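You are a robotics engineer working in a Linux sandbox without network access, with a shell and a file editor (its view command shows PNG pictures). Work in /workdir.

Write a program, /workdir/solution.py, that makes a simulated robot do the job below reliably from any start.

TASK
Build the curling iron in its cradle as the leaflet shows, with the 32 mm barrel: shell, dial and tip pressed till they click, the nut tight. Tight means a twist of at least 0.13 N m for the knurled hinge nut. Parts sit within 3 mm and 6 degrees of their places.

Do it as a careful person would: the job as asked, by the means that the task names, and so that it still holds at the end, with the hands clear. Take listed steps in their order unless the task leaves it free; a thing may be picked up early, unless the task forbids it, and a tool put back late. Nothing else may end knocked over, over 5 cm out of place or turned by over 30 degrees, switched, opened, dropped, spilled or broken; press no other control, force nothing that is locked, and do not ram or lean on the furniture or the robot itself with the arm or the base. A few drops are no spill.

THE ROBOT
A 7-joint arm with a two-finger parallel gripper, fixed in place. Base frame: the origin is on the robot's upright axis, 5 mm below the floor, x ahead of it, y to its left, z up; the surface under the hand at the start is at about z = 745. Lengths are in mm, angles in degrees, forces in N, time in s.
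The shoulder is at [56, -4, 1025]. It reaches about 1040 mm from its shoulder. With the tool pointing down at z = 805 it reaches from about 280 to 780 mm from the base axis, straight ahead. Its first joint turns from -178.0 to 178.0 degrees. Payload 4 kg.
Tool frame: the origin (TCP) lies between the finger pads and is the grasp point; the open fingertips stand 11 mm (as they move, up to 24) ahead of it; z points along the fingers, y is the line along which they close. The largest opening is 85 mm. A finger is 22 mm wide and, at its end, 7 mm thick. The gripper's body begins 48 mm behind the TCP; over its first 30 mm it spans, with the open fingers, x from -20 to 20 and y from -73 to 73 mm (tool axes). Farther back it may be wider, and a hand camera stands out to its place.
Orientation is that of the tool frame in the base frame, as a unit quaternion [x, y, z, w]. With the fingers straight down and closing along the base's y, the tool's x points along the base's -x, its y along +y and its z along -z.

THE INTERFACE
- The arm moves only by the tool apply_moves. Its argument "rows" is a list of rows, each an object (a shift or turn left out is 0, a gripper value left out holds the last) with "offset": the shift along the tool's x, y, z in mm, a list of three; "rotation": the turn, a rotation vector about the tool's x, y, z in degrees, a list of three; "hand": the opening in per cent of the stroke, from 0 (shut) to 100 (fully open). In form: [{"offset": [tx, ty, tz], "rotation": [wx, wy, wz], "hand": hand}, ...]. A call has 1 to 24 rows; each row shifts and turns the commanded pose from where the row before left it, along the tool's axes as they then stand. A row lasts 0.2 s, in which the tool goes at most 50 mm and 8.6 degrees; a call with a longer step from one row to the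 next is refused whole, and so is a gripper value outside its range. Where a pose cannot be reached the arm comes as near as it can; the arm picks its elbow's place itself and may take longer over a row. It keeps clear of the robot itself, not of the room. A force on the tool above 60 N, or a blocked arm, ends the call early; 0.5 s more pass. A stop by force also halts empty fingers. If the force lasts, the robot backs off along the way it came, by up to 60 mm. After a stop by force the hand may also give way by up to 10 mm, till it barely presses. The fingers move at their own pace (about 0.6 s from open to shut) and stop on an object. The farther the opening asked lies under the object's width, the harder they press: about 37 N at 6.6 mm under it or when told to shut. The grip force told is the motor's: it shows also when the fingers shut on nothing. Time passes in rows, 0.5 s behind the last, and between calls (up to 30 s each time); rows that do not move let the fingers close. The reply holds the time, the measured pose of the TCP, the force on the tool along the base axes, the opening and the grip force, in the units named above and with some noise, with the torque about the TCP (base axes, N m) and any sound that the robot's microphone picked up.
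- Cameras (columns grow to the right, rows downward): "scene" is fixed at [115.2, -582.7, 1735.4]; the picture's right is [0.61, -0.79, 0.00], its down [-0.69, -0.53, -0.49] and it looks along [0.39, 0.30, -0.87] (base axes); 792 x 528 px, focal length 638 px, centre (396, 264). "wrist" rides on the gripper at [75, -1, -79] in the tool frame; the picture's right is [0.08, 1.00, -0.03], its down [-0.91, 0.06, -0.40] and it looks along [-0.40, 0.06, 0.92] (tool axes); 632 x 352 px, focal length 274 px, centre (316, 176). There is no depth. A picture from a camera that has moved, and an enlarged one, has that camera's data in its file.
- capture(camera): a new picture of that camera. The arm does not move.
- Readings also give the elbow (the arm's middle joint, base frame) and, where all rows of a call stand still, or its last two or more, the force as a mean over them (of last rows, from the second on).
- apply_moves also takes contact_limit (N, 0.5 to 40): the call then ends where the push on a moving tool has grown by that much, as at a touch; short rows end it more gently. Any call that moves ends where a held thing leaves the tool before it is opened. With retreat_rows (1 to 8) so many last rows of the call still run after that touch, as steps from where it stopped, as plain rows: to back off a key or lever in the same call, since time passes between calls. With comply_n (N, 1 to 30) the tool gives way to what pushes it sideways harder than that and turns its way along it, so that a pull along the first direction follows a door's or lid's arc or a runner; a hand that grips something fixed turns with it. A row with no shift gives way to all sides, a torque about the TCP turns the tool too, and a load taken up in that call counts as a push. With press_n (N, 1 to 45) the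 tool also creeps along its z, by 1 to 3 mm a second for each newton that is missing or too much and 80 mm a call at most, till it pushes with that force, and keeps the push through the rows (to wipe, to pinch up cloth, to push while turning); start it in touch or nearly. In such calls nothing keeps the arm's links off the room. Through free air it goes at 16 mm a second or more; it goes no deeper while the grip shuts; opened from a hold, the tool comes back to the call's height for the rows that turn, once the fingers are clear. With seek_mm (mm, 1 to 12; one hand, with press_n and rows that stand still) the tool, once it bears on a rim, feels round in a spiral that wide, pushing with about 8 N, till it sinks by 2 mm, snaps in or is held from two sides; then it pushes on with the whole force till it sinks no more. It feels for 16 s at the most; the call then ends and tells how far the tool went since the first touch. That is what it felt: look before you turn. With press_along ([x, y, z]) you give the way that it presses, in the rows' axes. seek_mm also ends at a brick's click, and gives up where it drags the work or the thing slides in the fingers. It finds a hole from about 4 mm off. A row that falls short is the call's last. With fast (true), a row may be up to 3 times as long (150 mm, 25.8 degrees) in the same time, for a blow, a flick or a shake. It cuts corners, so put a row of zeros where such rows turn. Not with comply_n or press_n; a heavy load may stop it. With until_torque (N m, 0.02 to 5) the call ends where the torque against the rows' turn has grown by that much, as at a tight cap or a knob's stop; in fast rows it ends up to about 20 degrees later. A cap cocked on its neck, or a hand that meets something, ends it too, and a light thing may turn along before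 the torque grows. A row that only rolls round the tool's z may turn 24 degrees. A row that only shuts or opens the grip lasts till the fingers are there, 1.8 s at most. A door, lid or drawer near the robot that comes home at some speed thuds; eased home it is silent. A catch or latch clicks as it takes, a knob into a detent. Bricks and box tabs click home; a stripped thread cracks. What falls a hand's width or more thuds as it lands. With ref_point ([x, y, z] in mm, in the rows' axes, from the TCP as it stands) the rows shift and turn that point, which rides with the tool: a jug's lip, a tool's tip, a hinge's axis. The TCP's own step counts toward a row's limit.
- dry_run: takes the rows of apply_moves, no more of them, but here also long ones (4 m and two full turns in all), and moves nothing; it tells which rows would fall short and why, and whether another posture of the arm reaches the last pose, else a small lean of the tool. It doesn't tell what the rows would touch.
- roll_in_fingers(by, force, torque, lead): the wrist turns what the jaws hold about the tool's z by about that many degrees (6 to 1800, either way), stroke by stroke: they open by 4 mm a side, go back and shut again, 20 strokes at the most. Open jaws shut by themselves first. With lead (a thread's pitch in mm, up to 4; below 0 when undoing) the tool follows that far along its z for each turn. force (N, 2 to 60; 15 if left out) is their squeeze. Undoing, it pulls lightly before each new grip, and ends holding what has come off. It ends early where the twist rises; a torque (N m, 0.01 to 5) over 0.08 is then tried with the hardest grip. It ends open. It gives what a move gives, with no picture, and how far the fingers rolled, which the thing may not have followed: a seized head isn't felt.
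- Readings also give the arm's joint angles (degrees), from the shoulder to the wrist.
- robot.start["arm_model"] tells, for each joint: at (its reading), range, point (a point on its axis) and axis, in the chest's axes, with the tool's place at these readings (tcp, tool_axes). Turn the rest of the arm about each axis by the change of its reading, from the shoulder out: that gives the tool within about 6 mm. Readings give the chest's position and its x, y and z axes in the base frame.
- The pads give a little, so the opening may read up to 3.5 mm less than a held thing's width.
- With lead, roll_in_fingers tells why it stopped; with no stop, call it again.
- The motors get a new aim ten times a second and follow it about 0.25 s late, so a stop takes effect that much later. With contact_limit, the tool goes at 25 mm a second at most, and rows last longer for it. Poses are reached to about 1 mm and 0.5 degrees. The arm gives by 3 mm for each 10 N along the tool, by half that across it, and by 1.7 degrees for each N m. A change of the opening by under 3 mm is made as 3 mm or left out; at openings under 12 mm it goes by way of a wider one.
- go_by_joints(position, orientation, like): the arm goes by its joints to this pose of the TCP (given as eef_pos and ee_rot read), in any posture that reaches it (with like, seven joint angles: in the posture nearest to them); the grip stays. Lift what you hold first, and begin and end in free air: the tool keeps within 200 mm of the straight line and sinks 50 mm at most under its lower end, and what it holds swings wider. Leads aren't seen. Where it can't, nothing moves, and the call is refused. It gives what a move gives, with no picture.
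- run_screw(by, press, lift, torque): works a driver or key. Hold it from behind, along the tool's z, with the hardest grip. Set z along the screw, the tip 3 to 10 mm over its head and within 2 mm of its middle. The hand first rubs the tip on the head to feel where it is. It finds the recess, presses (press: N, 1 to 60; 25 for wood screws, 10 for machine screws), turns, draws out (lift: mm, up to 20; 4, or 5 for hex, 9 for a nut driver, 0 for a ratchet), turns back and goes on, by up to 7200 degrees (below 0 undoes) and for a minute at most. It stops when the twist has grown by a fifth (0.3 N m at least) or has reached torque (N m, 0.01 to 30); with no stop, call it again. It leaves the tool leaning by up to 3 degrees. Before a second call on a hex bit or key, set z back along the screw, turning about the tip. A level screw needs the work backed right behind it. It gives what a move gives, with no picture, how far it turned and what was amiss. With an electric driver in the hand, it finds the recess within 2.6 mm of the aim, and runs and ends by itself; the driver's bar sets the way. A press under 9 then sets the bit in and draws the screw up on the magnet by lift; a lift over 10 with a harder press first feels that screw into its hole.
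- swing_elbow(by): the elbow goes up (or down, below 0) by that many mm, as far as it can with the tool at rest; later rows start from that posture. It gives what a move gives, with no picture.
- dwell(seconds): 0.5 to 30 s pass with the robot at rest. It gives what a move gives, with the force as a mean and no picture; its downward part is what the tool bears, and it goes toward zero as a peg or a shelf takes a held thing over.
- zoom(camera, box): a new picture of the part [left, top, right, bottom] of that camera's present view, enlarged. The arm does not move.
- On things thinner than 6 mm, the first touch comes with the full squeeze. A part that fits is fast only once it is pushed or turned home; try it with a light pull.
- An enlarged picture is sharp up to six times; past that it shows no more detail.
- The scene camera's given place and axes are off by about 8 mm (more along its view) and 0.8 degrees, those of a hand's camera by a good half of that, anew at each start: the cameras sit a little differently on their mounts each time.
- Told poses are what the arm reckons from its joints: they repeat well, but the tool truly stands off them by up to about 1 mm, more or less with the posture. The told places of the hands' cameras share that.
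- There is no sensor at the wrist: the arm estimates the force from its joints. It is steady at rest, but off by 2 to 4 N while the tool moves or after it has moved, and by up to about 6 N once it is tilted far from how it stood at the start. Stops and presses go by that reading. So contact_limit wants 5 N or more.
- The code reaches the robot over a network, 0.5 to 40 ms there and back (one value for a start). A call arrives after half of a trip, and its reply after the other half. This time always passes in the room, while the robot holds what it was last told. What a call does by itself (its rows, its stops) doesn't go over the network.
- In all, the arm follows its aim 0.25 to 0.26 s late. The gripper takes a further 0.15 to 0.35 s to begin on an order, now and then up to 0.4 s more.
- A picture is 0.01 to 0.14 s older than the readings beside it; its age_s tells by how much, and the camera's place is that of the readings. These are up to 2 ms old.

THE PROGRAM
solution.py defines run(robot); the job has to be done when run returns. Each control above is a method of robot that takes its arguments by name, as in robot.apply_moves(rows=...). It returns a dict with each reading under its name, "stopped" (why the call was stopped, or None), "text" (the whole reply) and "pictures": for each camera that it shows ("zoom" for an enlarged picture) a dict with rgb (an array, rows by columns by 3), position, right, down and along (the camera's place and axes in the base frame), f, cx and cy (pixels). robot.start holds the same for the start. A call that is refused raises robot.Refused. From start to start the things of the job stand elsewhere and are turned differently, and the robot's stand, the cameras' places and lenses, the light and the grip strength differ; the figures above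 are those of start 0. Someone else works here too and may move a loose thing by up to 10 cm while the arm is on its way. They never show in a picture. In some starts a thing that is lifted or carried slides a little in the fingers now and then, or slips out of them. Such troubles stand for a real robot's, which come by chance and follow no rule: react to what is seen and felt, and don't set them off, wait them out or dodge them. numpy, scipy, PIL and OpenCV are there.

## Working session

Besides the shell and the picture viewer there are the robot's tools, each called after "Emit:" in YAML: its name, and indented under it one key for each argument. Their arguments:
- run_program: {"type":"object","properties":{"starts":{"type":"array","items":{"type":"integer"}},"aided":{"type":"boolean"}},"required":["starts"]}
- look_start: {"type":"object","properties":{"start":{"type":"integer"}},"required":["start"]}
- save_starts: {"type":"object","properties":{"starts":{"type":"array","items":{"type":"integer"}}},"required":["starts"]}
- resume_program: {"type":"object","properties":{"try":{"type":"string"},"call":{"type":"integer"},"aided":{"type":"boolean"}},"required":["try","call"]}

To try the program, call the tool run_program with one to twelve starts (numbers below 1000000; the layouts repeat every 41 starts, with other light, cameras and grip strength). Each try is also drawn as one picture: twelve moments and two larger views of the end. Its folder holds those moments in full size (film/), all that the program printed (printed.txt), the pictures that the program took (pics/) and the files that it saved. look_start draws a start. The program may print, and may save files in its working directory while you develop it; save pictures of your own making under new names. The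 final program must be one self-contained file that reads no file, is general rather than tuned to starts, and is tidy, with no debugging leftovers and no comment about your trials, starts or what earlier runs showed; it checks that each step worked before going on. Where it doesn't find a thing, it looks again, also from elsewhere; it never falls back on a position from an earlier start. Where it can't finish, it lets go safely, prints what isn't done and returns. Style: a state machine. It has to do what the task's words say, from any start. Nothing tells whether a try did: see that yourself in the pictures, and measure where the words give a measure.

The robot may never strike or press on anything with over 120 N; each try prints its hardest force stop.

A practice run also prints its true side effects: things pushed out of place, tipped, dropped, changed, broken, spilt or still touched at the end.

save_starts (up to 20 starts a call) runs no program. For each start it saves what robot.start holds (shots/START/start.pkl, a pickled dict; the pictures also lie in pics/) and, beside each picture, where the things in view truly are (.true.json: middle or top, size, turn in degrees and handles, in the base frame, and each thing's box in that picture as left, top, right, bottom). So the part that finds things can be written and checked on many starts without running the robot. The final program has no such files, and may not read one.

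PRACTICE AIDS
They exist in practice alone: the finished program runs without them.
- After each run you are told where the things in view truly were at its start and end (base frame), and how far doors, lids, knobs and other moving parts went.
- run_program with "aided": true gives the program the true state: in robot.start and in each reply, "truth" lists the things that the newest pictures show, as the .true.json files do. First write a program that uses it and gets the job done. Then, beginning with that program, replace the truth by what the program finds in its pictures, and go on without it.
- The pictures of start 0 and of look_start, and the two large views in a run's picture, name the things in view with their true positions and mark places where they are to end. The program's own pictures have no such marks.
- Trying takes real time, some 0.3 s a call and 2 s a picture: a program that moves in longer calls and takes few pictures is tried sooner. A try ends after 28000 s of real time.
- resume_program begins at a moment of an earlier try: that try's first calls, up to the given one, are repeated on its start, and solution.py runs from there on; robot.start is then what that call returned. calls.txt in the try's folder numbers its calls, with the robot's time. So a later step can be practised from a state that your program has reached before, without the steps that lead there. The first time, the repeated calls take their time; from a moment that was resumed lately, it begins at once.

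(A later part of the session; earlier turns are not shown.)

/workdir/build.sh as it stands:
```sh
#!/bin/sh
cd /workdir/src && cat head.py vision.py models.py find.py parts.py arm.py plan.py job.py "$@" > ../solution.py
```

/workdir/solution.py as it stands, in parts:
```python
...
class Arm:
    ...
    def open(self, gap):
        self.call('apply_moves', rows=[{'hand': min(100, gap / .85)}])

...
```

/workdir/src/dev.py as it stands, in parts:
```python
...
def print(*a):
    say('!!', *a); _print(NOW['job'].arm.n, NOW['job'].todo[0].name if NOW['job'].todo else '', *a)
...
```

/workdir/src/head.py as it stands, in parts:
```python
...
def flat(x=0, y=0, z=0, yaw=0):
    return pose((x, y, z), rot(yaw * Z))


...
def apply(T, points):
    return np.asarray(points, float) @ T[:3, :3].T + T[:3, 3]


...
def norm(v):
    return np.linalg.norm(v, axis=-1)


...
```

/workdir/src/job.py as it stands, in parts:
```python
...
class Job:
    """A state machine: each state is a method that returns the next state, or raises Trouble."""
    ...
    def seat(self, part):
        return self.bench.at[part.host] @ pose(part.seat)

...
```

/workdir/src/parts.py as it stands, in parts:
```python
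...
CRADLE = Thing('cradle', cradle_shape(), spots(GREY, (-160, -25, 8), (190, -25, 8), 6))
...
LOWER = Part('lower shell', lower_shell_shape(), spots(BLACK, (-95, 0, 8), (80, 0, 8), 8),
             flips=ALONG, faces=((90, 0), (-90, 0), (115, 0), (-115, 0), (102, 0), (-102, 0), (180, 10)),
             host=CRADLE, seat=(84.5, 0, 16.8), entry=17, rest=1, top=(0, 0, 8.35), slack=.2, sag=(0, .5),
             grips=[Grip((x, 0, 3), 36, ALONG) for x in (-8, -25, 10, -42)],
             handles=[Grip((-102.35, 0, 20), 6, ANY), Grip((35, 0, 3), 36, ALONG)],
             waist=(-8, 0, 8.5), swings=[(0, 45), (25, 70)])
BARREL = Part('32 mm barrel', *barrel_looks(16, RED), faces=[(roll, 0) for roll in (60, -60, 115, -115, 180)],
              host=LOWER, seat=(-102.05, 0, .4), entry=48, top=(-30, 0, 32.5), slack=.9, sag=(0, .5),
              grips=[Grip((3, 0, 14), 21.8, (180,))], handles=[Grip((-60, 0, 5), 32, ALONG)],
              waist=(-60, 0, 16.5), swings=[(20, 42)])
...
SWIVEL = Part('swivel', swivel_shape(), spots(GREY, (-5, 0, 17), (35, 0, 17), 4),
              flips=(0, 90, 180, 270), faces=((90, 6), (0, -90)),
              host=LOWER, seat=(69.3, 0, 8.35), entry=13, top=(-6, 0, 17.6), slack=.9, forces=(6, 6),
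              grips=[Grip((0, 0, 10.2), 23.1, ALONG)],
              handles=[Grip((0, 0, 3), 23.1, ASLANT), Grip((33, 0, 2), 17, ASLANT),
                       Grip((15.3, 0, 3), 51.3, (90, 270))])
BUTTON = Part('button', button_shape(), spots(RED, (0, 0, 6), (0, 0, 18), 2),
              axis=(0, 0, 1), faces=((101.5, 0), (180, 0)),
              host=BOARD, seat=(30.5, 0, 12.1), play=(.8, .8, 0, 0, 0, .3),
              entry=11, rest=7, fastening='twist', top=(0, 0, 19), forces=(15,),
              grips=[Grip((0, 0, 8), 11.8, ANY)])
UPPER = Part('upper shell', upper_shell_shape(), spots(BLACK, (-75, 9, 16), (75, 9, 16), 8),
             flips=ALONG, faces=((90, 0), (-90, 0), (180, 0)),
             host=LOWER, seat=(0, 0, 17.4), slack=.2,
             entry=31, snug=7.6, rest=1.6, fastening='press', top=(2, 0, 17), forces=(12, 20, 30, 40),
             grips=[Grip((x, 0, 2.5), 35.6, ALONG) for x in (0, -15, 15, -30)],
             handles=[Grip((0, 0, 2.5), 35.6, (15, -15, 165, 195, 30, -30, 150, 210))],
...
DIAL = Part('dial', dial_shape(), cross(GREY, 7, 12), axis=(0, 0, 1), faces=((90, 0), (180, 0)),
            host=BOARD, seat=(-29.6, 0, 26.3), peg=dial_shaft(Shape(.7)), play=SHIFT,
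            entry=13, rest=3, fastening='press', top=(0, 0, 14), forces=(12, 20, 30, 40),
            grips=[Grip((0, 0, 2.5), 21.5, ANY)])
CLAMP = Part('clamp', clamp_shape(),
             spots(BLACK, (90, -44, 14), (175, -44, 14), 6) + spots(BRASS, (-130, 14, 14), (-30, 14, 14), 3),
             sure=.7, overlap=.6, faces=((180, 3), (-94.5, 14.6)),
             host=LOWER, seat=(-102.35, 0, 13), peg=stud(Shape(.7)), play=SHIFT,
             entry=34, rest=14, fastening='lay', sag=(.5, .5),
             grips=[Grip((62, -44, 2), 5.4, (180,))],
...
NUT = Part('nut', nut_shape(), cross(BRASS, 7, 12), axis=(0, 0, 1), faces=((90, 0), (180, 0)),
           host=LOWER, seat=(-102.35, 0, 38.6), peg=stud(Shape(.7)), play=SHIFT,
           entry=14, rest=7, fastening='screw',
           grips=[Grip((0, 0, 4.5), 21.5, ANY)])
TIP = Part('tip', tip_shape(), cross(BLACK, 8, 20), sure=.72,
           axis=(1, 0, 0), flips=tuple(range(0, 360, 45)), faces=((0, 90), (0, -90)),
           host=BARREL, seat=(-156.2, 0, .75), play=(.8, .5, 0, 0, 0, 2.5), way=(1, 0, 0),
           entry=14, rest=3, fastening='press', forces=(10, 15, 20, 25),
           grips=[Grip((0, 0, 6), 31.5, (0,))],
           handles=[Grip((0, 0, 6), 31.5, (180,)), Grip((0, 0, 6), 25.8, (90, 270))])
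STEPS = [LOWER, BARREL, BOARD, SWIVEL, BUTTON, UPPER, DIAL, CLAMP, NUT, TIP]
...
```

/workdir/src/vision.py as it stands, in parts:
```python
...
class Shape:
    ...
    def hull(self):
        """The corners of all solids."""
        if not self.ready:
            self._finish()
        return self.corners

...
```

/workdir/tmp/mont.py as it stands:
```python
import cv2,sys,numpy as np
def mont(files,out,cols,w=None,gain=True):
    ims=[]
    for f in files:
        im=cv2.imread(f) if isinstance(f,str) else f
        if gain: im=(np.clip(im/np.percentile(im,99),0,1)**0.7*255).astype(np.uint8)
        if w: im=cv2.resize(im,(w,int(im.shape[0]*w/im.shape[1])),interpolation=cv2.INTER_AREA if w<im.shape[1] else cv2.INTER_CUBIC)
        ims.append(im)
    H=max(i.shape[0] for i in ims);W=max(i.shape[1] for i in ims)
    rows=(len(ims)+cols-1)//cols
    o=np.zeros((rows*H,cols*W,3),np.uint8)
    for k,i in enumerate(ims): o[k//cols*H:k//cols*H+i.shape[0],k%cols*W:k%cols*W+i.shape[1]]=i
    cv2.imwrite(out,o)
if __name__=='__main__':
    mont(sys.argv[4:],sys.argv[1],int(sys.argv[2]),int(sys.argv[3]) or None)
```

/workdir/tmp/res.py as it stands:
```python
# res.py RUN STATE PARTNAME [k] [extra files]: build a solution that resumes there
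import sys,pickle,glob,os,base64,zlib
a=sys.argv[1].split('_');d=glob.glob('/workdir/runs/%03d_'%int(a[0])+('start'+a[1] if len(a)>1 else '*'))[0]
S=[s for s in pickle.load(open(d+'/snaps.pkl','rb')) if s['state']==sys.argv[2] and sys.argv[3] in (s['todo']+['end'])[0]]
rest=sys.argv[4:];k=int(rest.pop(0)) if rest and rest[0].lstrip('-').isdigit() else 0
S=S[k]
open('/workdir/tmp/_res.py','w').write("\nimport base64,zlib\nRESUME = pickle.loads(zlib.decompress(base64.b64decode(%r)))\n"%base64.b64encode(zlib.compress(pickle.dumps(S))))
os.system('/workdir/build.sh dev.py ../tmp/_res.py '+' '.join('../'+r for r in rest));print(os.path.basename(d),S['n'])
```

```bash
cd /workdir && cut -c1-150 runs/120_start476/log.txt | head -9; cat > tmp/x34.py <<'E'

# practice only: go on with the clamp; stop once it is in
_ap = Job.approach
def approach(self):
    if not hasattr(self, 'begun'):
        self.begun = 1; self.arm.aim = self.arm.pose
        for p in STEPS[:7]:
            self.bench.at[p] = self.seat(p); self.todo.pop(0)
    return _ap(self) if self.part is CLAMP else None
Job.approach = approach
E
python3 tmp/res.py 116_479 approach lower 0 tmp/x34.py
```

```text
121 t227 cpu1 APPROACH lower shell 
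   #0 sight lower shell 2 0.99 [-0.2   0.71  0.18  0.    0.    0.42]
   #1 sight lower shell 2 0.99 [ 0.16 -0.3   0.15  0.    0.    0.  ]
130 t241 cpu4 TAKE lower shell polar [678. -70. 780.  52.   8.  -6.] final False opening 20 width 6
      137 apply   F [0.47, 0.78, 0.57] gap 6.1  
138 t249 cpu4 SET_DOWN lower shell 
   #2 sight_swing lower shell 1 0.94 [-0.13 -1.04 -0.05 -0.   -0.   -0.67]
      145 apply 7  F [1.7, 1.5, 1.7] gap 6.1 stopped in row 8 
147 t281 cpu14 INSPECT lower shell 
116_start479 122
```

Emit:
resume_program:
  try: "115_start479"
  call: 517

```text
start 479: the program ran to its end; ended at 774 s after 124 calls; force stops 0; side effects: none; picture: runs/121_start479/film.png
truly, at the start (base frame, mm): lower handle shell middle [601.0, -553.0, 758.0], turned -139.0 degrees; medium barrel middle [697.0, 151.0, 750.0], turned 92.0 degrees; control board middle [425.0, -391.0, 752.0], turned -20.0 degrees; cord swivel middle [435.0, -508.0, 743.0], turned -117.0 degrees; power button middle [590.0, -19.0, 743.0], turned 159.0 degrees; iron clamp middle [465.0, -155.0, 747.0], turned 111.0 degrees; upper handle shell middle [367.0, -511.0, 742.0], turned -87.0 degrees; heat dial middle [495.0, 47.0, 741.0], turned -6.0 degrees; knurled hinge nut middle [663.0, -445.0, 741.0], turned -64.0 degrees; cool tip middle [565.0, 144.0, 749.0], turned -167.0 degrees
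truly, at the end (base frame, mm): lower handle shell middle [646.0, -277.0, 775.0], turned -103.0 degrees; medium barrel middle [676.0, -136.0, 768.0], turned -137.0 degrees; cord swivel middle [624.0, -373.0, 768.0], turned -103.0 degrees; power button middle [636.0, -320.0, 780.0], turned -121.0 degrees; iron clamp middle [644.0, -209.0, 777.0], turned -103.0 degrees; upper handle shell middle [643.0, -290.0, 776.0], turned -103.0 degrees; heat dial middle [649.0, -262.0, 792.0], turned -102.0 degrees; knurled hinge nut middle [663.0, -445.0, 741.0], turned -64.0 degrees; cool tip middle [565.0, 144.0, 749.0], turned -167.0 degrees; leaflet middle [913.0, -297.0, 866.0], turned -89.0 degrees; thin barrel middle [630.0, 153.0, 749.0], turned 86.0 degrees; thick barrel middle [784.0, 133.0, 753.0], turned 99.0 degrees
146 clamp carry: stopped in row 6: the held thing left the tool; the commanded pose is now the measured one
246 nut Not done: nut, tip.
cpu 9
```

```bash
cd /workdir && ./build.sh && cp solution.py tmp/final_122.py && rm -rf src_bak15 && cp -r src src_bak15 && python3 -c "import ast;ast.parse(open('solution.py').read())" && (python3 -m pyflakes solution.py 2>&1 | head -5); awk 'length>120' solution.py | wc -l; diff tmp/final_114.py solution.py | grep -c '^[<>]'; grep -n -E "pickle|truth|RESUME|practice" solution.py | wc -l
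```

```text
python3.13: No module named pyflakes
0
45
0
```

Emit:
run_program:
  starts: [483,484,485,486,487,488,501,502,503,504,517,520]

```text
start 483: the program ran to its end; ended at 1010 s after 734 calls; force stops 0; side effects: none; picture: runs/122_start483/film.png
truly, at the start (base frame, mm): lower handle shell middle [522.0, -416.0, 758.0], turned -157.0 degrees; medium barrel middle [575.0, 182.0, 750.0], turned 74.0 degrees; control board middle [354.0, -61.0, 751.0], turned 72.0 degrees; cord swivel middle [327.0, -340.0, 742.0], turned -146.0 degrees; power button middle [357.0, -450.0, 743.0], turned 47.0 degrees; iron clamp middle [404.0, -122.0, 747.0], turned -96.0 degrees; upper handle shell middle [349.0, -499.0, 742.0], turned 163.0 degrees; heat dial middle [444.0, 100.0, 741.0], turned -173.0 degrees; knurled hinge nut middle [472.0, -68.0, 741.0], turned -166.0 degrees; cool tip middle [466.0, 312.0, 749.0], turned -170.0 degrees
truly, at the end (base frame, mm): lower handle shell middle [556.0, -189.0, 775.0], turned -101.0 degrees; medium barrel middle [583.0, -47.0, 768.0], turned 178.0 degrees; cord swivel middle [537.0, -286.0, 767.0], turned -101.0 degrees; power button middle [548.0, -232.0, 780.0], turned 126.0 degrees; iron clamp middle [552.0, -120.0, 777.0], turned -101.0 degrees; upper handle shell middle [553.0, -202.0, 776.0], turned -101.0 degrees; heat dial middle [559.0, -173.0, 792.0], turned -101.0 degrees; knurled hinge nut middle [572.0, -102.0, 796.0], turned -84.0 degrees; cool tip middle [602.0, 50.0, 768.0], turned 176.0 degrees
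approach: the dial is no longer where it was
The curling iron is built.

start 484: the program ran to its end; ended at 1075 s after 765 calls; force stops 0; side effects: none; picture: runs/122_start484/film.png
truly, at the start (base frame, mm): lower handle shell middle [128.0, -842.0, 770.0], turned 9.0 degrees; medium barrel middle [551.0, -300.0, 762.0], turned 39.0 degrees; control board middle [-10.0, -558.0, 763.0], turned 13.0 degrees; cord swivel middle [122.0, -372.0, 754.0], turned 49.0 degrees; power button middle [33.0, -696.0, 755.0], turned 78.0 degrees; iron clamp middle [184.0, -398.0, 759.0], turned -130.0 degrees; upper handle shell middle [71.0, -785.0, 754.0], turned -170.0 degrees; heat dial middle [309.0, -411.0, 752.0], turned -8.0 degrees; knurled hinge nut middle [317.0, -256.0, 752.0], turned -9.0 degrees; cool tip middle [511.0, -159.0, 761.0], turned 154.0 degrees; thin barrel middle [469.0, -279.0, 760.0], turned 36.0 degrees; thick barrel middle [601.0, -373.0, 765.0], turned 29.0 degrees; leaflet middle [458.0, -648.0, 878.0], turned -145.0 degrees
truly, at the end (base frame, mm): lower handle shell middle [246.0, -574.0, 787.0], turned -144.0 degrees; medium barrel middle [363.0, -490.0, 780.0], turned -159.0 degrees; cord swivel middle [166.0, -632.0, 779.0], turned -144.0 degrees; power button middle [211.0, -600.0, 792.0], turned 118.0 degrees; iron clamp middle [291.0, -521.0, 789.0], turned -145.0 degrees; upper handle shell middle [235.0, -582.0, 788.0], turned -144.0 degrees; heat dial middle [260.0, -564.0, 804.0], turned -144.0 degrees; knurled hinge nut middle [318.0, -522.0, 808.0], turned 28.0 degrees; cool tip middle [444.0, -431.0, 779.0], turned 96.0 degrees
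set_down: stopped in row 1: the held thing left the tool; the commanded pose is now the measured one
The curling iron is built.

start 485: the program ran to its end; ended at 1073 s after 743 calls; force stops 0; side effects: none; picture: runs/122_start485/film.png
truly, at the start (base frame, mm): lower handle shell middle [730.0, -551.0, 768.0], turned -170.0 degrees; medium barrel middle [508.0, 182.0, 760.0], turned 81.0 degrees; control board middle [320.0, -536.0, 761.0], turned 78.0 degrees; cord swivel middle [277.0, -460.0, 752.0], turned 126.0 degrees; power button middle [327.0, 110.0, 753.0], turned -16.0 degrees; iron clamp middle [352.0, -137.0, 757.0], turned 76.0 degrees; upper handle shell middle [508.0, -513.0, 752.0], turned -63.0 degrees; heat dial middle [414.0, -422.0, 750.0], turned -156.0 degrees; knurled hinge nut middle [457.0, 360.0, 750.0], turned -37.0 degrees; cool tip middle [320.0, 305.0, 759.0], turned -136.0 degrees; thick barrel middle [639.0, 187.0, 763.0], turned 96.0 degrees; leaflet middle [718.0, -265.0, 876.0], turned -92.0 degrees; thin barrel middle [448.0, 234.0, 758.0], turned 69.0 degrees
truly, at the end (base frame, mm): lower handle shell middle [521.0, -215.0, 785.0], turned -93.0 degrees; medium barrel middle [528.0, -71.0, 778.0], turned -90.0 degrees; cord swivel middle [516.0, -314.0, 777.0], turned -93.0 degrees; power button middle [519.0, -259.0, 790.0], turned 77.0 degrees; iron clamp middle [507.0, -148.0, 787.0], turned -94.0 degrees; upper handle shell middle [520.0, -229.0, 786.0], turned -93.0 degrees; cool tip middle [532.0, 28.0, 778.0], turned -161.0 degrees; leaflet middle [718.0, -265.0, 876.0], turned -92.0 degrees
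carry: the board slid in the fingers
approach: the button is no longer where it was
The curling iron is built.

start 486: the program ran to its end; ended at 1058 s after 746 calls; force stops 0; side effects: none; picture: runs/122_start486/film.png
truly, at the start (base frame, mm): lower handle shell middle [457.0, -657.0, 761.0], turned 137.0 degrees; medium barrel middle [522.0, 110.0, 753.0], turned 65.0 degrees; control board middle [543.0, -336.0, 754.0], turned 88.0 degrees; cord swivel middle [211.0, -523.0, 745.0], turned 40.0 degrees; power button middle [434.0, 292.0, 746.0], turned 121.0 degrees; iron clamp middle [288.0, -243.0, 749.0], turned -98.0 degrees; upper handle shell middle [303.0, -626.0, 745.0], turned -128.0 degrees; heat dial middle [314.0, 34.0, 743.0], turned 164.0 degrees; knurled hinge nut middle [531.0, -428.0, 743.0], turned 117.0 degrees; cool tip middle [501.0, 278.0, 752.0], turned -158.0 degrees; leaflet middle [729.0, -290.0, 869.0], turned -100.0 degrees
truly, at the end (base frame, mm): lower handle shell middle [467.0, -273.0, 778.0], turned -104.0 degrees; medium barrel middle [501.0, -133.0, 770.0], turned -107.0 degrees; cord swivel middle [444.0, -370.0, 770.0], turned -104.0 degrees; power button middle [458.0, -315.0, 782.0], turned -162.0 degrees; iron clamp middle [467.0, -205.0, 780.0], turned -104.0 degrees; upper handle shell middle [464.0, -287.0, 779.0], turned -104.0 degrees; heat dial middle [471.0, -257.0, 794.0], turned -104.0 degrees; knurled hinge nut middle [488.0, -187.0, 799.0], turned -165.0 degrees; cool tip middle [525.0, -36.0, 770.0], turned -29.0 degrees; leaflet middle [729.0, -290.0, 869.0], turned -100.0 degrees
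The curling iron is built.

start 487: the program ran to its end; ended at 1021 s after 690 calls; force stops 0; side effects: none; picture: runs/122_start487/film.png
truly, at the start (base frame, mm): lower handle shell middle [352.0, -708.0, 762.0], turned 10.0 degrees; medium barrel middle [621.0, -70.0, 754.0], turned 43.0 degrees; control board middle [186.0, -422.0, 755.0], turned -52.0 degrees; cord swivel middle [101.0, -531.0, 746.0], turned 135.0 degrees; power button middle [82.0, -456.0, 747.0], turned -115.0 degrees; iron clamp middle [366.0, -204.0, 751.0], turned 66.0 degrees; upper handle shell middle [178.0, -613.0, 746.0], turned -13.0 degrees; heat dial middle [681.0, 157.0, 744.0], turned -34.0 degrees; knurled hinge nut middle [515.0, -143.0, 744.0], turned 92.0 degrees; cool tip middle [525.0, 96.0, 753.0], turned 153.0 degrees; leaflet middle [657.0, -497.0, 870.0], turned -140.0 degrees
truly, at the end (base frame, mm): lower handle shell middle [415.0, -384.0, 779.0], turned -131.0 degrees; medium barrel middle [510.0, -276.0, 772.0], turned 151.0 degrees; cord swivel middle [351.0, -459.0, 771.0], turned -130.0 degrees; power button middle [388.0, -418.0, 784.0], turned -87.0 degrees; iron clamp middle [447.0, -323.0, 781.0], turned -131.0 degrees; upper handle shell middle [406.0, -395.0, 780.0], turned -131.0 degrees; heat dial middle [427.0, -372.0, 796.0], turned -131.0 degrees; knurled hinge nut middle [473.0, -318.0, 800.0], turned 6.0 degrees; cool tip middle [576.0, -201.0, 771.0], turned -138.0 degrees
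The curling iron is built.

start 488: the program ran to its end; ended at 1164 s after 846 calls; force stops 0; side effects: none; picture: runs/122_start488/film.png
truly, at the start (base frame, mm): lower handle shell middle [417.0, -613.0, 768.0], turned -106.0 degrees; medium barrel middle [525.0, 152.0, 760.0], turned 73.0 degrees; control board middle [319.0, -489.0, 761.0], turned -89.0 degrees; cord swivel middle [208.0, -433.0, 752.0], turned 135.0 degrees; power button middle [202.0, -562.0, 753.0], turned -179.0 degrees; iron clamp middle [338.0, -173.0, 757.0], turned -88.0 degrees; upper handle shell middle [525.0, -583.0, 752.0], turned -86.0 degrees; heat dial middle [381.0, 161.0, 751.0], turned -122.0 degrees; knurled hinge nut middle [305.0, -20.0, 751.0], turned -154.0 degrees; cool tip middle [363.0, 261.0, 759.0], turned -134.0 degrees
truly, at the end (base frame, mm): lower handle shell middle [465.0, -295.0, 785.0], turned -103.0 degrees; medium barrel middle [497.0, -155.0, 778.0], turned -113.0 degrees; cord swivel middle [443.0, -392.0, 777.0], turned -103.0 degrees; iron clamp middle [463.0, -226.0, 787.0], turned -104.0 degrees; upper handle shell middle [462.0, -309.0, 786.0], turned -103.0 degrees; heat dial middle [469.0, -279.0, 802.0], turned -103.0 degrees; knurled hinge nut middle [484.0, -209.0, 806.0], turned -77.0 degrees; cool tip middle [518.0, -57.0, 778.0], turned -59.0 degrees
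carry: the upper shell slid in the fingers
approach: the clamp is no longer where it was
The curling iron is built.

start 501: the program ran to its end; ended at 991 s after 685 calls; force stops 0; side effects: none; picture: runs/122_start501/film.png
truly, at the start (base frame, mm): lower handle shell middle [709.0, -463.0, 757.0], turned -71.0 degrees; medium barrel middle [631.0, 194.0, 749.0], turned 71.0 degrees; control board middle [321.0, -497.0, 750.0], turned -113.0 degrees; cord swivel middle [491.0, -129.0, 741.0], turned 41.0 degrees; power button middle [453.0, -303.0, 742.0], turned 65.0 degrees; iron clamp middle [399.0, -141.0, 746.0], turned -104.0 degrees; upper handle shell middle [468.0, -517.0, 741.0], turned 62.0 degrees; heat dial middle [688.0, 0.0, 739.0], turned 163.0 degrees; knurled hinge nut middle [314.0, -339.0, 739.0], turned 96.0 degrees; cool tip middle [526.0, 311.0, 748.0], turned -164.0 degrees
truly, at the end (base frame, mm): lower handle shell middle [567.0, -233.0, 774.0], turned -105.0 degrees; medium barrel middle [604.0, -94.0, 767.0], turned -148.0 degrees; cord swivel middle [542.0, -329.0, 766.0], turned -105.0 degrees; iron clamp middle [568.0, -164.0, 776.0], turned -105.0 degrees; upper handle shell middle [564.0, -247.0, 775.0], turned -105.0 degrees; heat dial middle [572.0, -218.0, 791.0], turned -105.0 degrees; knurled hinge nut middle [589.0, -148.0, 795.0], turned 171.0 degrees; cool tip middle [629.0, 2.0, 766.0], turned 7.0 degrees
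The curling iron is built.

start 502: the program ran to its end; ended at 1066 s after 762 calls; force stops 0; side effects: none; picture: runs/122_start502/film.png
truly, at the start (base frame, mm): lower handle shell middle [504.0, -723.0, 769.0], turned 10.0 degrees; medium barrel middle [722.0, -58.0, 761.0], turned 58.0 degrees; control board middle [296.0, -523.0, 762.0], turned 142.0 degrees; cord swivel middle [510.0, -168.0, 753.0], turned -135.0 degrees; power button middle [356.0, -607.0, 754.0], turned -118.0 degrees; iron clamp middle [359.0, -348.0, 758.0], turned -134.0 degrees; upper handle shell middle [305.0, -673.0, 753.0], turned 141.0 degrees; heat dial middle [499.0, -70.0, 751.0], turned 83.0 degrees; knurled hinge nut middle [433.0, -578.0, 751.0], turned 44.0 degrees; cool tip middle [650.0, 142.0, 760.0], turned 145.0 degrees
truly, at the end (base frame, mm): lower handle shell middle [528.0, -410.0, 786.0], turned -125.0 degrees; medium barrel middle [611.0, -293.0, 779.0], turned 152.0 degrees; cord swivel middle [471.0, -491.0, 778.0], turned -125.0 degrees; iron clamp middle [553.0, -346.0, 788.0], turned -126.0 degrees; upper handle shell middle [520.0, -422.0, 787.0], turned -126.0 degrees; heat dial middle [537.0, -397.0, 803.0], turned -125.0 degrees; knurled hinge nut middle [579.0, -339.0, 807.0], turned 101.0 degrees; cool tip middle [668.0, -211.0, 778.0], turned 51.0 degrees
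The curling iron is built.

start 503: the program ran to its end; ended at 1052 s after 762 calls; force stops 0; side effects: none; picture: runs/122_start503/film.png
truly, at the start (base frame, mm): lower handle shell middle [691.0, -428.0, 762.0], turned -137.0 degrees; medium barrel middle [492.0, 262.0, 754.0], turned 89.0 degrees; control board middle [355.0, -567.0, 755.0], turned -108.0 degrees; cord swivel middle [664.0, -241.0, 746.0], turned -23.0 degrees; power button middle [328.0, 130.0, 747.0], turned 104.0 degrees; iron clamp middle [380.0, -172.0, 751.0], turned 90.0 degrees; upper handle shell middle [498.0, -458.0, 746.0], turned -43.0 degrees; heat dial middle [353.0, 29.0, 744.0], turned -87.0 degrees; knurled hinge nut middle [424.0, -336.0, 744.0], turned -102.0 degrees; cool tip middle [315.0, 345.0, 753.0], turned -148.0 degrees; leaflet middle [801.0, -104.0, 870.0], turned -88.0 degrees
truly, at the end (base frame, mm): lower handle shell middle [546.0, -135.0, 779.0], turned -87.0 degrees; medium barrel middle [536.0, 9.0, 772.0], turned -176.0 degrees; cord swivel middle [552.0, -234.0, 771.0], turned -87.0 degrees; power button middle [549.0, -179.0, 784.0], turned -163.0 degrees; iron clamp middle [525.0, -70.0, 781.0], turned -87.0 degrees; upper handle shell middle [546.0, -149.0, 780.0], turned -87.0 degrees; heat dial middle [545.0, -119.0, 796.0], turned -86.0 degrees; knurled hinge nut middle [540.0, -47.0, 800.0], turned -5.0 degrees; cool tip middle [530.0, 108.0, 771.0], turned 62.0 degrees; leaflet middle [801.0, -104.0, 870.0], turned -88.0 degrees
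The curling iron is built.

start 504: the program ran to its end; ended at 994 s after 727 calls; force stops 0; side effects: none; picture: runs/122_start504/film.png
truly, at the start (base frame, mm): lower handle shell middle [442.0, -508.0, 764.0], turned -139.0 degrees; medium barrel middle [627.0, -130.0, 756.0], turned 38.0 degrees; control board middle [129.0, -568.0, 757.0], turned 177.0 degrees; cord swivel middle [62.0, -692.0, 748.0], turned 76.0 degrees; power button middle [2.0, -529.0, 749.0], turned 6.0 degrees; iron clamp middle [205.0, -394.0, 753.0], turned -124.0 degrees; upper handle shell middle [159.0, -810.0, 748.0], turned 24.0 degrees; heat dial middle [238.0, -217.0, 746.0], turned -149.0 degrees; knurled hinge nut middle [335.0, -209.0, 746.0], turned -5.0 degrees; cool tip middle [587.0, 1.0, 755.0], turned 138.0 degrees; leaflet middle [554.0, -610.0, 872.0], turned -138.0 degrees
truly, at the end (base frame, mm): lower handle shell middle [324.0, -458.0, 781.0], turned -139.0 degrees; medium barrel middle [433.0, -364.0, 774.0], turned -159.0 degrees; cord swivel middle [250.0, -524.0, 773.0], turned -139.0 degrees; power button middle [292.0, -488.0, 786.0], turned 47.0 degrees; iron clamp middle [363.0, -402.0, 783.0], turned -139.0 degrees; upper handle shell middle [314.0, -468.0, 782.0], turned -139.0 degrees; heat dial middle [337.0, -448.0, 798.0], turned -138.0 degrees; knurled hinge nut middle [391.0, -401.0, 802.0], turned 38.0 degrees; cool tip middle [508.0, -298.0, 773.0], turned -54.0 degrees
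The curling iron is built.

start 517: the program ran to its end; ended at 1064 s after 738 calls; force stops 0; side effects: none; picture: runs/122_start517/film.png
truly, at the start (base frame, mm): lower handle shell middle [364.0, -721.0, 758.0], turned -23.0 degrees; medium barrel middle [658.0, -112.0, 750.0], turned 57.0 degrees; control board middle [145.0, -421.0, 752.0], turned 65.0 degrees; cord swivel middle [522.0, -2.0, 742.0], turned -84.0 degrees; power button middle [102.0, -574.0, 743.0], turned 30.0 degrees; iron clamp middle [344.0, -217.0, 747.0], turned -102.0 degrees; upper handle shell middle [233.0, -611.0, 742.0], turned -122.0 degrees; heat dial middle [93.0, -725.0, 741.0], turned -52.0 degrees; knurled hinge nut middle [620.0, 55.0, 741.0], turned 73.0 degrees; cool tip middle [649.0, 100.0, 749.0], turned -176.0 degrees
truly, at the end (base frame, mm): lower handle shell middle [435.0, -415.0, 775.0], turned -132.0 degrees; medium barrel middle [532.0, -309.0, 768.0], turned -156.0 degrees; cord swivel middle [368.0, -488.0, 767.0], turned -133.0 degrees; iron clamp middle [467.0, -355.0, 777.0], turned -133.0 degrees; upper handle shell middle [425.0, -425.0, 776.0], turned -133.0 degrees; heat dial middle [446.0, -403.0, 792.0], turned -133.0 degrees; knurled hinge nut middle [494.0, -350.0, 796.0], turned 122.0 degrees; cool tip middle [599.0, -236.0, 768.0], turned 169.0 degrees; leaflet middle [626.0, -493.0, 866.0], turned -136.0 degrees
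The curling iron is built.

start 520: the program ran to its end; ended at 1005 s after 689 calls; force stops 0; side effects: none; picture: runs/122_start520/film.png
truly, at the start (base frame, mm): lower handle shell middle [601.0, -553.0, 758.0], turned -139.0 degrees; medium barrel middle [697.0, 151.0, 750.0], turned 92.0 degrees; control board middle [425.0, -391.0, 752.0], turned -20.0 degrees; cord swivel middle [435.0, -508.0, 743.0], turned -117.0 degrees; power button middle [590.0, -19.0, 743.0], turned 159.0 degrees; iron clamp middle [465.0, -155.0, 747.0], turned 111.0 degrees; upper handle shell middle [367.0, -511.0, 742.0], turned -87.0 degrees; heat dial middle [495.0, 47.0, 741.0], turned -6.0 degrees; knurled hinge nut middle [663.0, -445.0, 741.0], turned -64.0 degrees; cool tip middle [565.0, 144.0, 749.0], turned -167.0 degrees; thin barrel middle [630.0, 153.0, 749.0], turned 86.0 degrees; thick barrel middle [784.0, 133.0, 753.0], turned 99.0 degrees
truly, at the end (base frame, mm): lower handle shell middle [645.0, -277.0, 775.0], turned -103.0 degrees; medium barrel middle [676.0, -137.0, 768.0], turned 171.0 degrees; cord swivel middle [624.0, -374.0, 768.0], turned -103.0 degrees; power button middle [637.0, -320.0, 780.0], turned -123.0 degrees; iron clamp middle [643.0, -208.0, 777.0], turned -103.0 degrees; upper handle shell middle [642.0, -291.0, 776.0], turned -103.0 degrees; heat dial middle [650.0, -261.0, 792.0], turned -103.0 degrees; knurled hinge nut middle [665.0, -191.0, 797.0], turned 16.0 degrees; cool tip middle [697.0, -39.0, 768.0], turned -169.0 degrees
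The curling iron is built.
```

```bash
cd /workdir && cat > tmp/q100.py <<'E'
exec(open('/workdir/tmp/d.py').read())
P=dict(L=LOWER,B=BARREL,S=SWIVEL,P=BUTTON,C=CLAMP,U=UPPER,D=DIAL,N=NUT,T=TIP)
def seat(p): return np.zeros(3) if p is CRADLE else seat(p.host)+p.seat
nom={k:seat(p)+(p.shape.hull.min(0)+p.shape.hull.max(0))/2 for k,p in P.items()}
for line in open(sys.argv[1]):
    s,*items=line.split(); d={x[0]:[float(v) for v in x[1:].split(',')] for x in items}
    ks=[k for k in 'LSUDNP' if k in d]
    def T(v): return flat(*v[:3],v[3])
    def res(v): return np.r_[np.ravel([apply(T(v),nom[k])-d[k][:3] for k in ks])/.4,(v[3]-d['L'][3])/.3]
    v=least_squares(res,d['L']).x
    print(s,' '.join('%s %.1f'%(k,norm(apply(T(v),nom[k])-d[k][:3])) for k in d),'| turn %.1f'%max(abs(x[3]-v[3]) for x in d.values() if len(x)>3))
E
cat > tmp/end122.txt <<'E'
483 L556,-189,775,-101 B583,-47,768 S537,-286,767,-101 P548,-232,780 C552,-120,777,-101 U553,-202,776,-101 D559,-173,792,-101 N572,-102,796 T602,50,768
484 L246,-574,787,-144 B363,-490,780 S166,-632,779,-144 P211,-600,792 C291,-521,789,-145 U235,-582,788,-144 D260,-564,804,-144 N318,-522,808 T444,-431,779
485 L521,-215,785,-93 B528,-71,778 S516,-314,777,-93 P519,-259,790 C507,-148,787,-94 U520,-229,786,-93 T532,28,778
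486 L467,-273,778,-104 B501,-133,770 S444,-370,770,-104 P458,-315,782 C467,-205,780,-104 U464,-287,779,-104 D471,-257,794,-104 N488,-187,799 T525,-36,770
487 L415,-384,779,-131 B510,-276,772 S351,-459,771,-130 P388,-418,784 C447,-323,781,-131 U406,-395,780,-131 D427,-372,796,-131 N473,-318,800 T576,-201,771
488 L465,-295,785,-103 B497,-155,778 S443,-392,777,-103 C463,-226,787,-104 U462,-309,786,-103 D469,-279,802,-103 N484,-209,806 T518,-57,778
501 L567,-233,774,-105 B604,-94,767 S542,-329,766,-105 C568,-164,776,-105 U564,-247,775,-105 D572,-218,791,-105 N589,-148,795 T629,2,766
502 L528,-410,786,-125 B611,-293,779 S471,-491,778,-125 C553,-346,788,-126 U520,-422,787,-126 D537,-397,803,-125 N579,-339,807 T668,-211,778
503 L546,-135,779,-87 B536,9,772 S552,-234,771,-87 P549,-179,784 C525,-70,781,-87 U546,-149,780,-87 D545,-119,796,-86 N540,-47,800 T530,108,771
504 L324,-458,781,-139 B433,-364,774 S250,-524,773,-139 P292,-488,786 C363,-402,783,-139 U314,-468,782,-139 D337,-448,798,-138 N391,-401,802 T508,-298,773
517 L435,-415,775,-132 B532,-309,768 S368,-488,767,-133 C467,-355,777,-133 U425,-425,776,-133 D446,-403,792,-133 N494,-350,796 T599,-236,768
520 L645,-277,775,-103 B676,-137,768 S624,-374,768,-103 P637,-320,780 C643,-208,777,-103 U642,-291,776,-103 D650,-261,792,-103 N665,-191,797 T697,-39,768
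E
python3 tmp/q100.py tmp/end122.txt
```

```text
483 L 0.3 B 0.7 S 0.6 P 0.5 C 1.9 U 0.5 D 0.3 N 0.4 T 1.6 | turn 0.2
484 L 0.3 B 1.0 S 0.7 P 0.4 C 2.2 U 0.1 D 0.7 N 0.2 T 0.6 | turn 1.0
485 L 0.5 B 0.8 S 0.5 P 0.2 C 1.6 U 0.3 T 1.9 | turn 1.1
486 L 0.7 B 0.2 S 1.1 P 1.4 C 1.7 U 0.5 D 0.6 N 0.6 T 0.6 | turn 0.4
487 L 0.8 B 1.0 S 0.4 P 1.1 C 2.0 U 0.6 D 0.8 N 0.7 T 1.6 | turn 0.8
488 L 0.5 B 0.8 S 0.8 C 2.1 U 0.3 D 0.7 N 0.5 T 1.2 | turn 1.3
501 L 0.7 B 0.7 S 0.5 C 2.3 U 0.4 D 0.7 N 0.7 T 0.9 | turn 0.3
502 L 0.7 B 0.7 S 0.4 C 2.1 U 0.2 D 0.4 N 0.7 T 1.0 | turn 0.7
503 L 0.5 B 1.2 S 0.6 P 0.5 C 1.5 U 0.7 D 0.3 N 0.4 T 1.0 | turn 0.5
504 L 1.0 B 0.7 S 0.6 P 0.6 C 1.6 U 0.1 D 0.4 N 0.5 T 0.5 | turn 0.9
517 L 0.5 B 0.9 S 0.5 C 1.4 U 0.4 D 0.4 N 0.5 T 1.9 | turn 0.7
520 L 0.8 B 1.5 S 0.7 P 1.0 C 2.0 U 0.8 D 0.8 N 0.9 T 2.4 | turn 0.3
```

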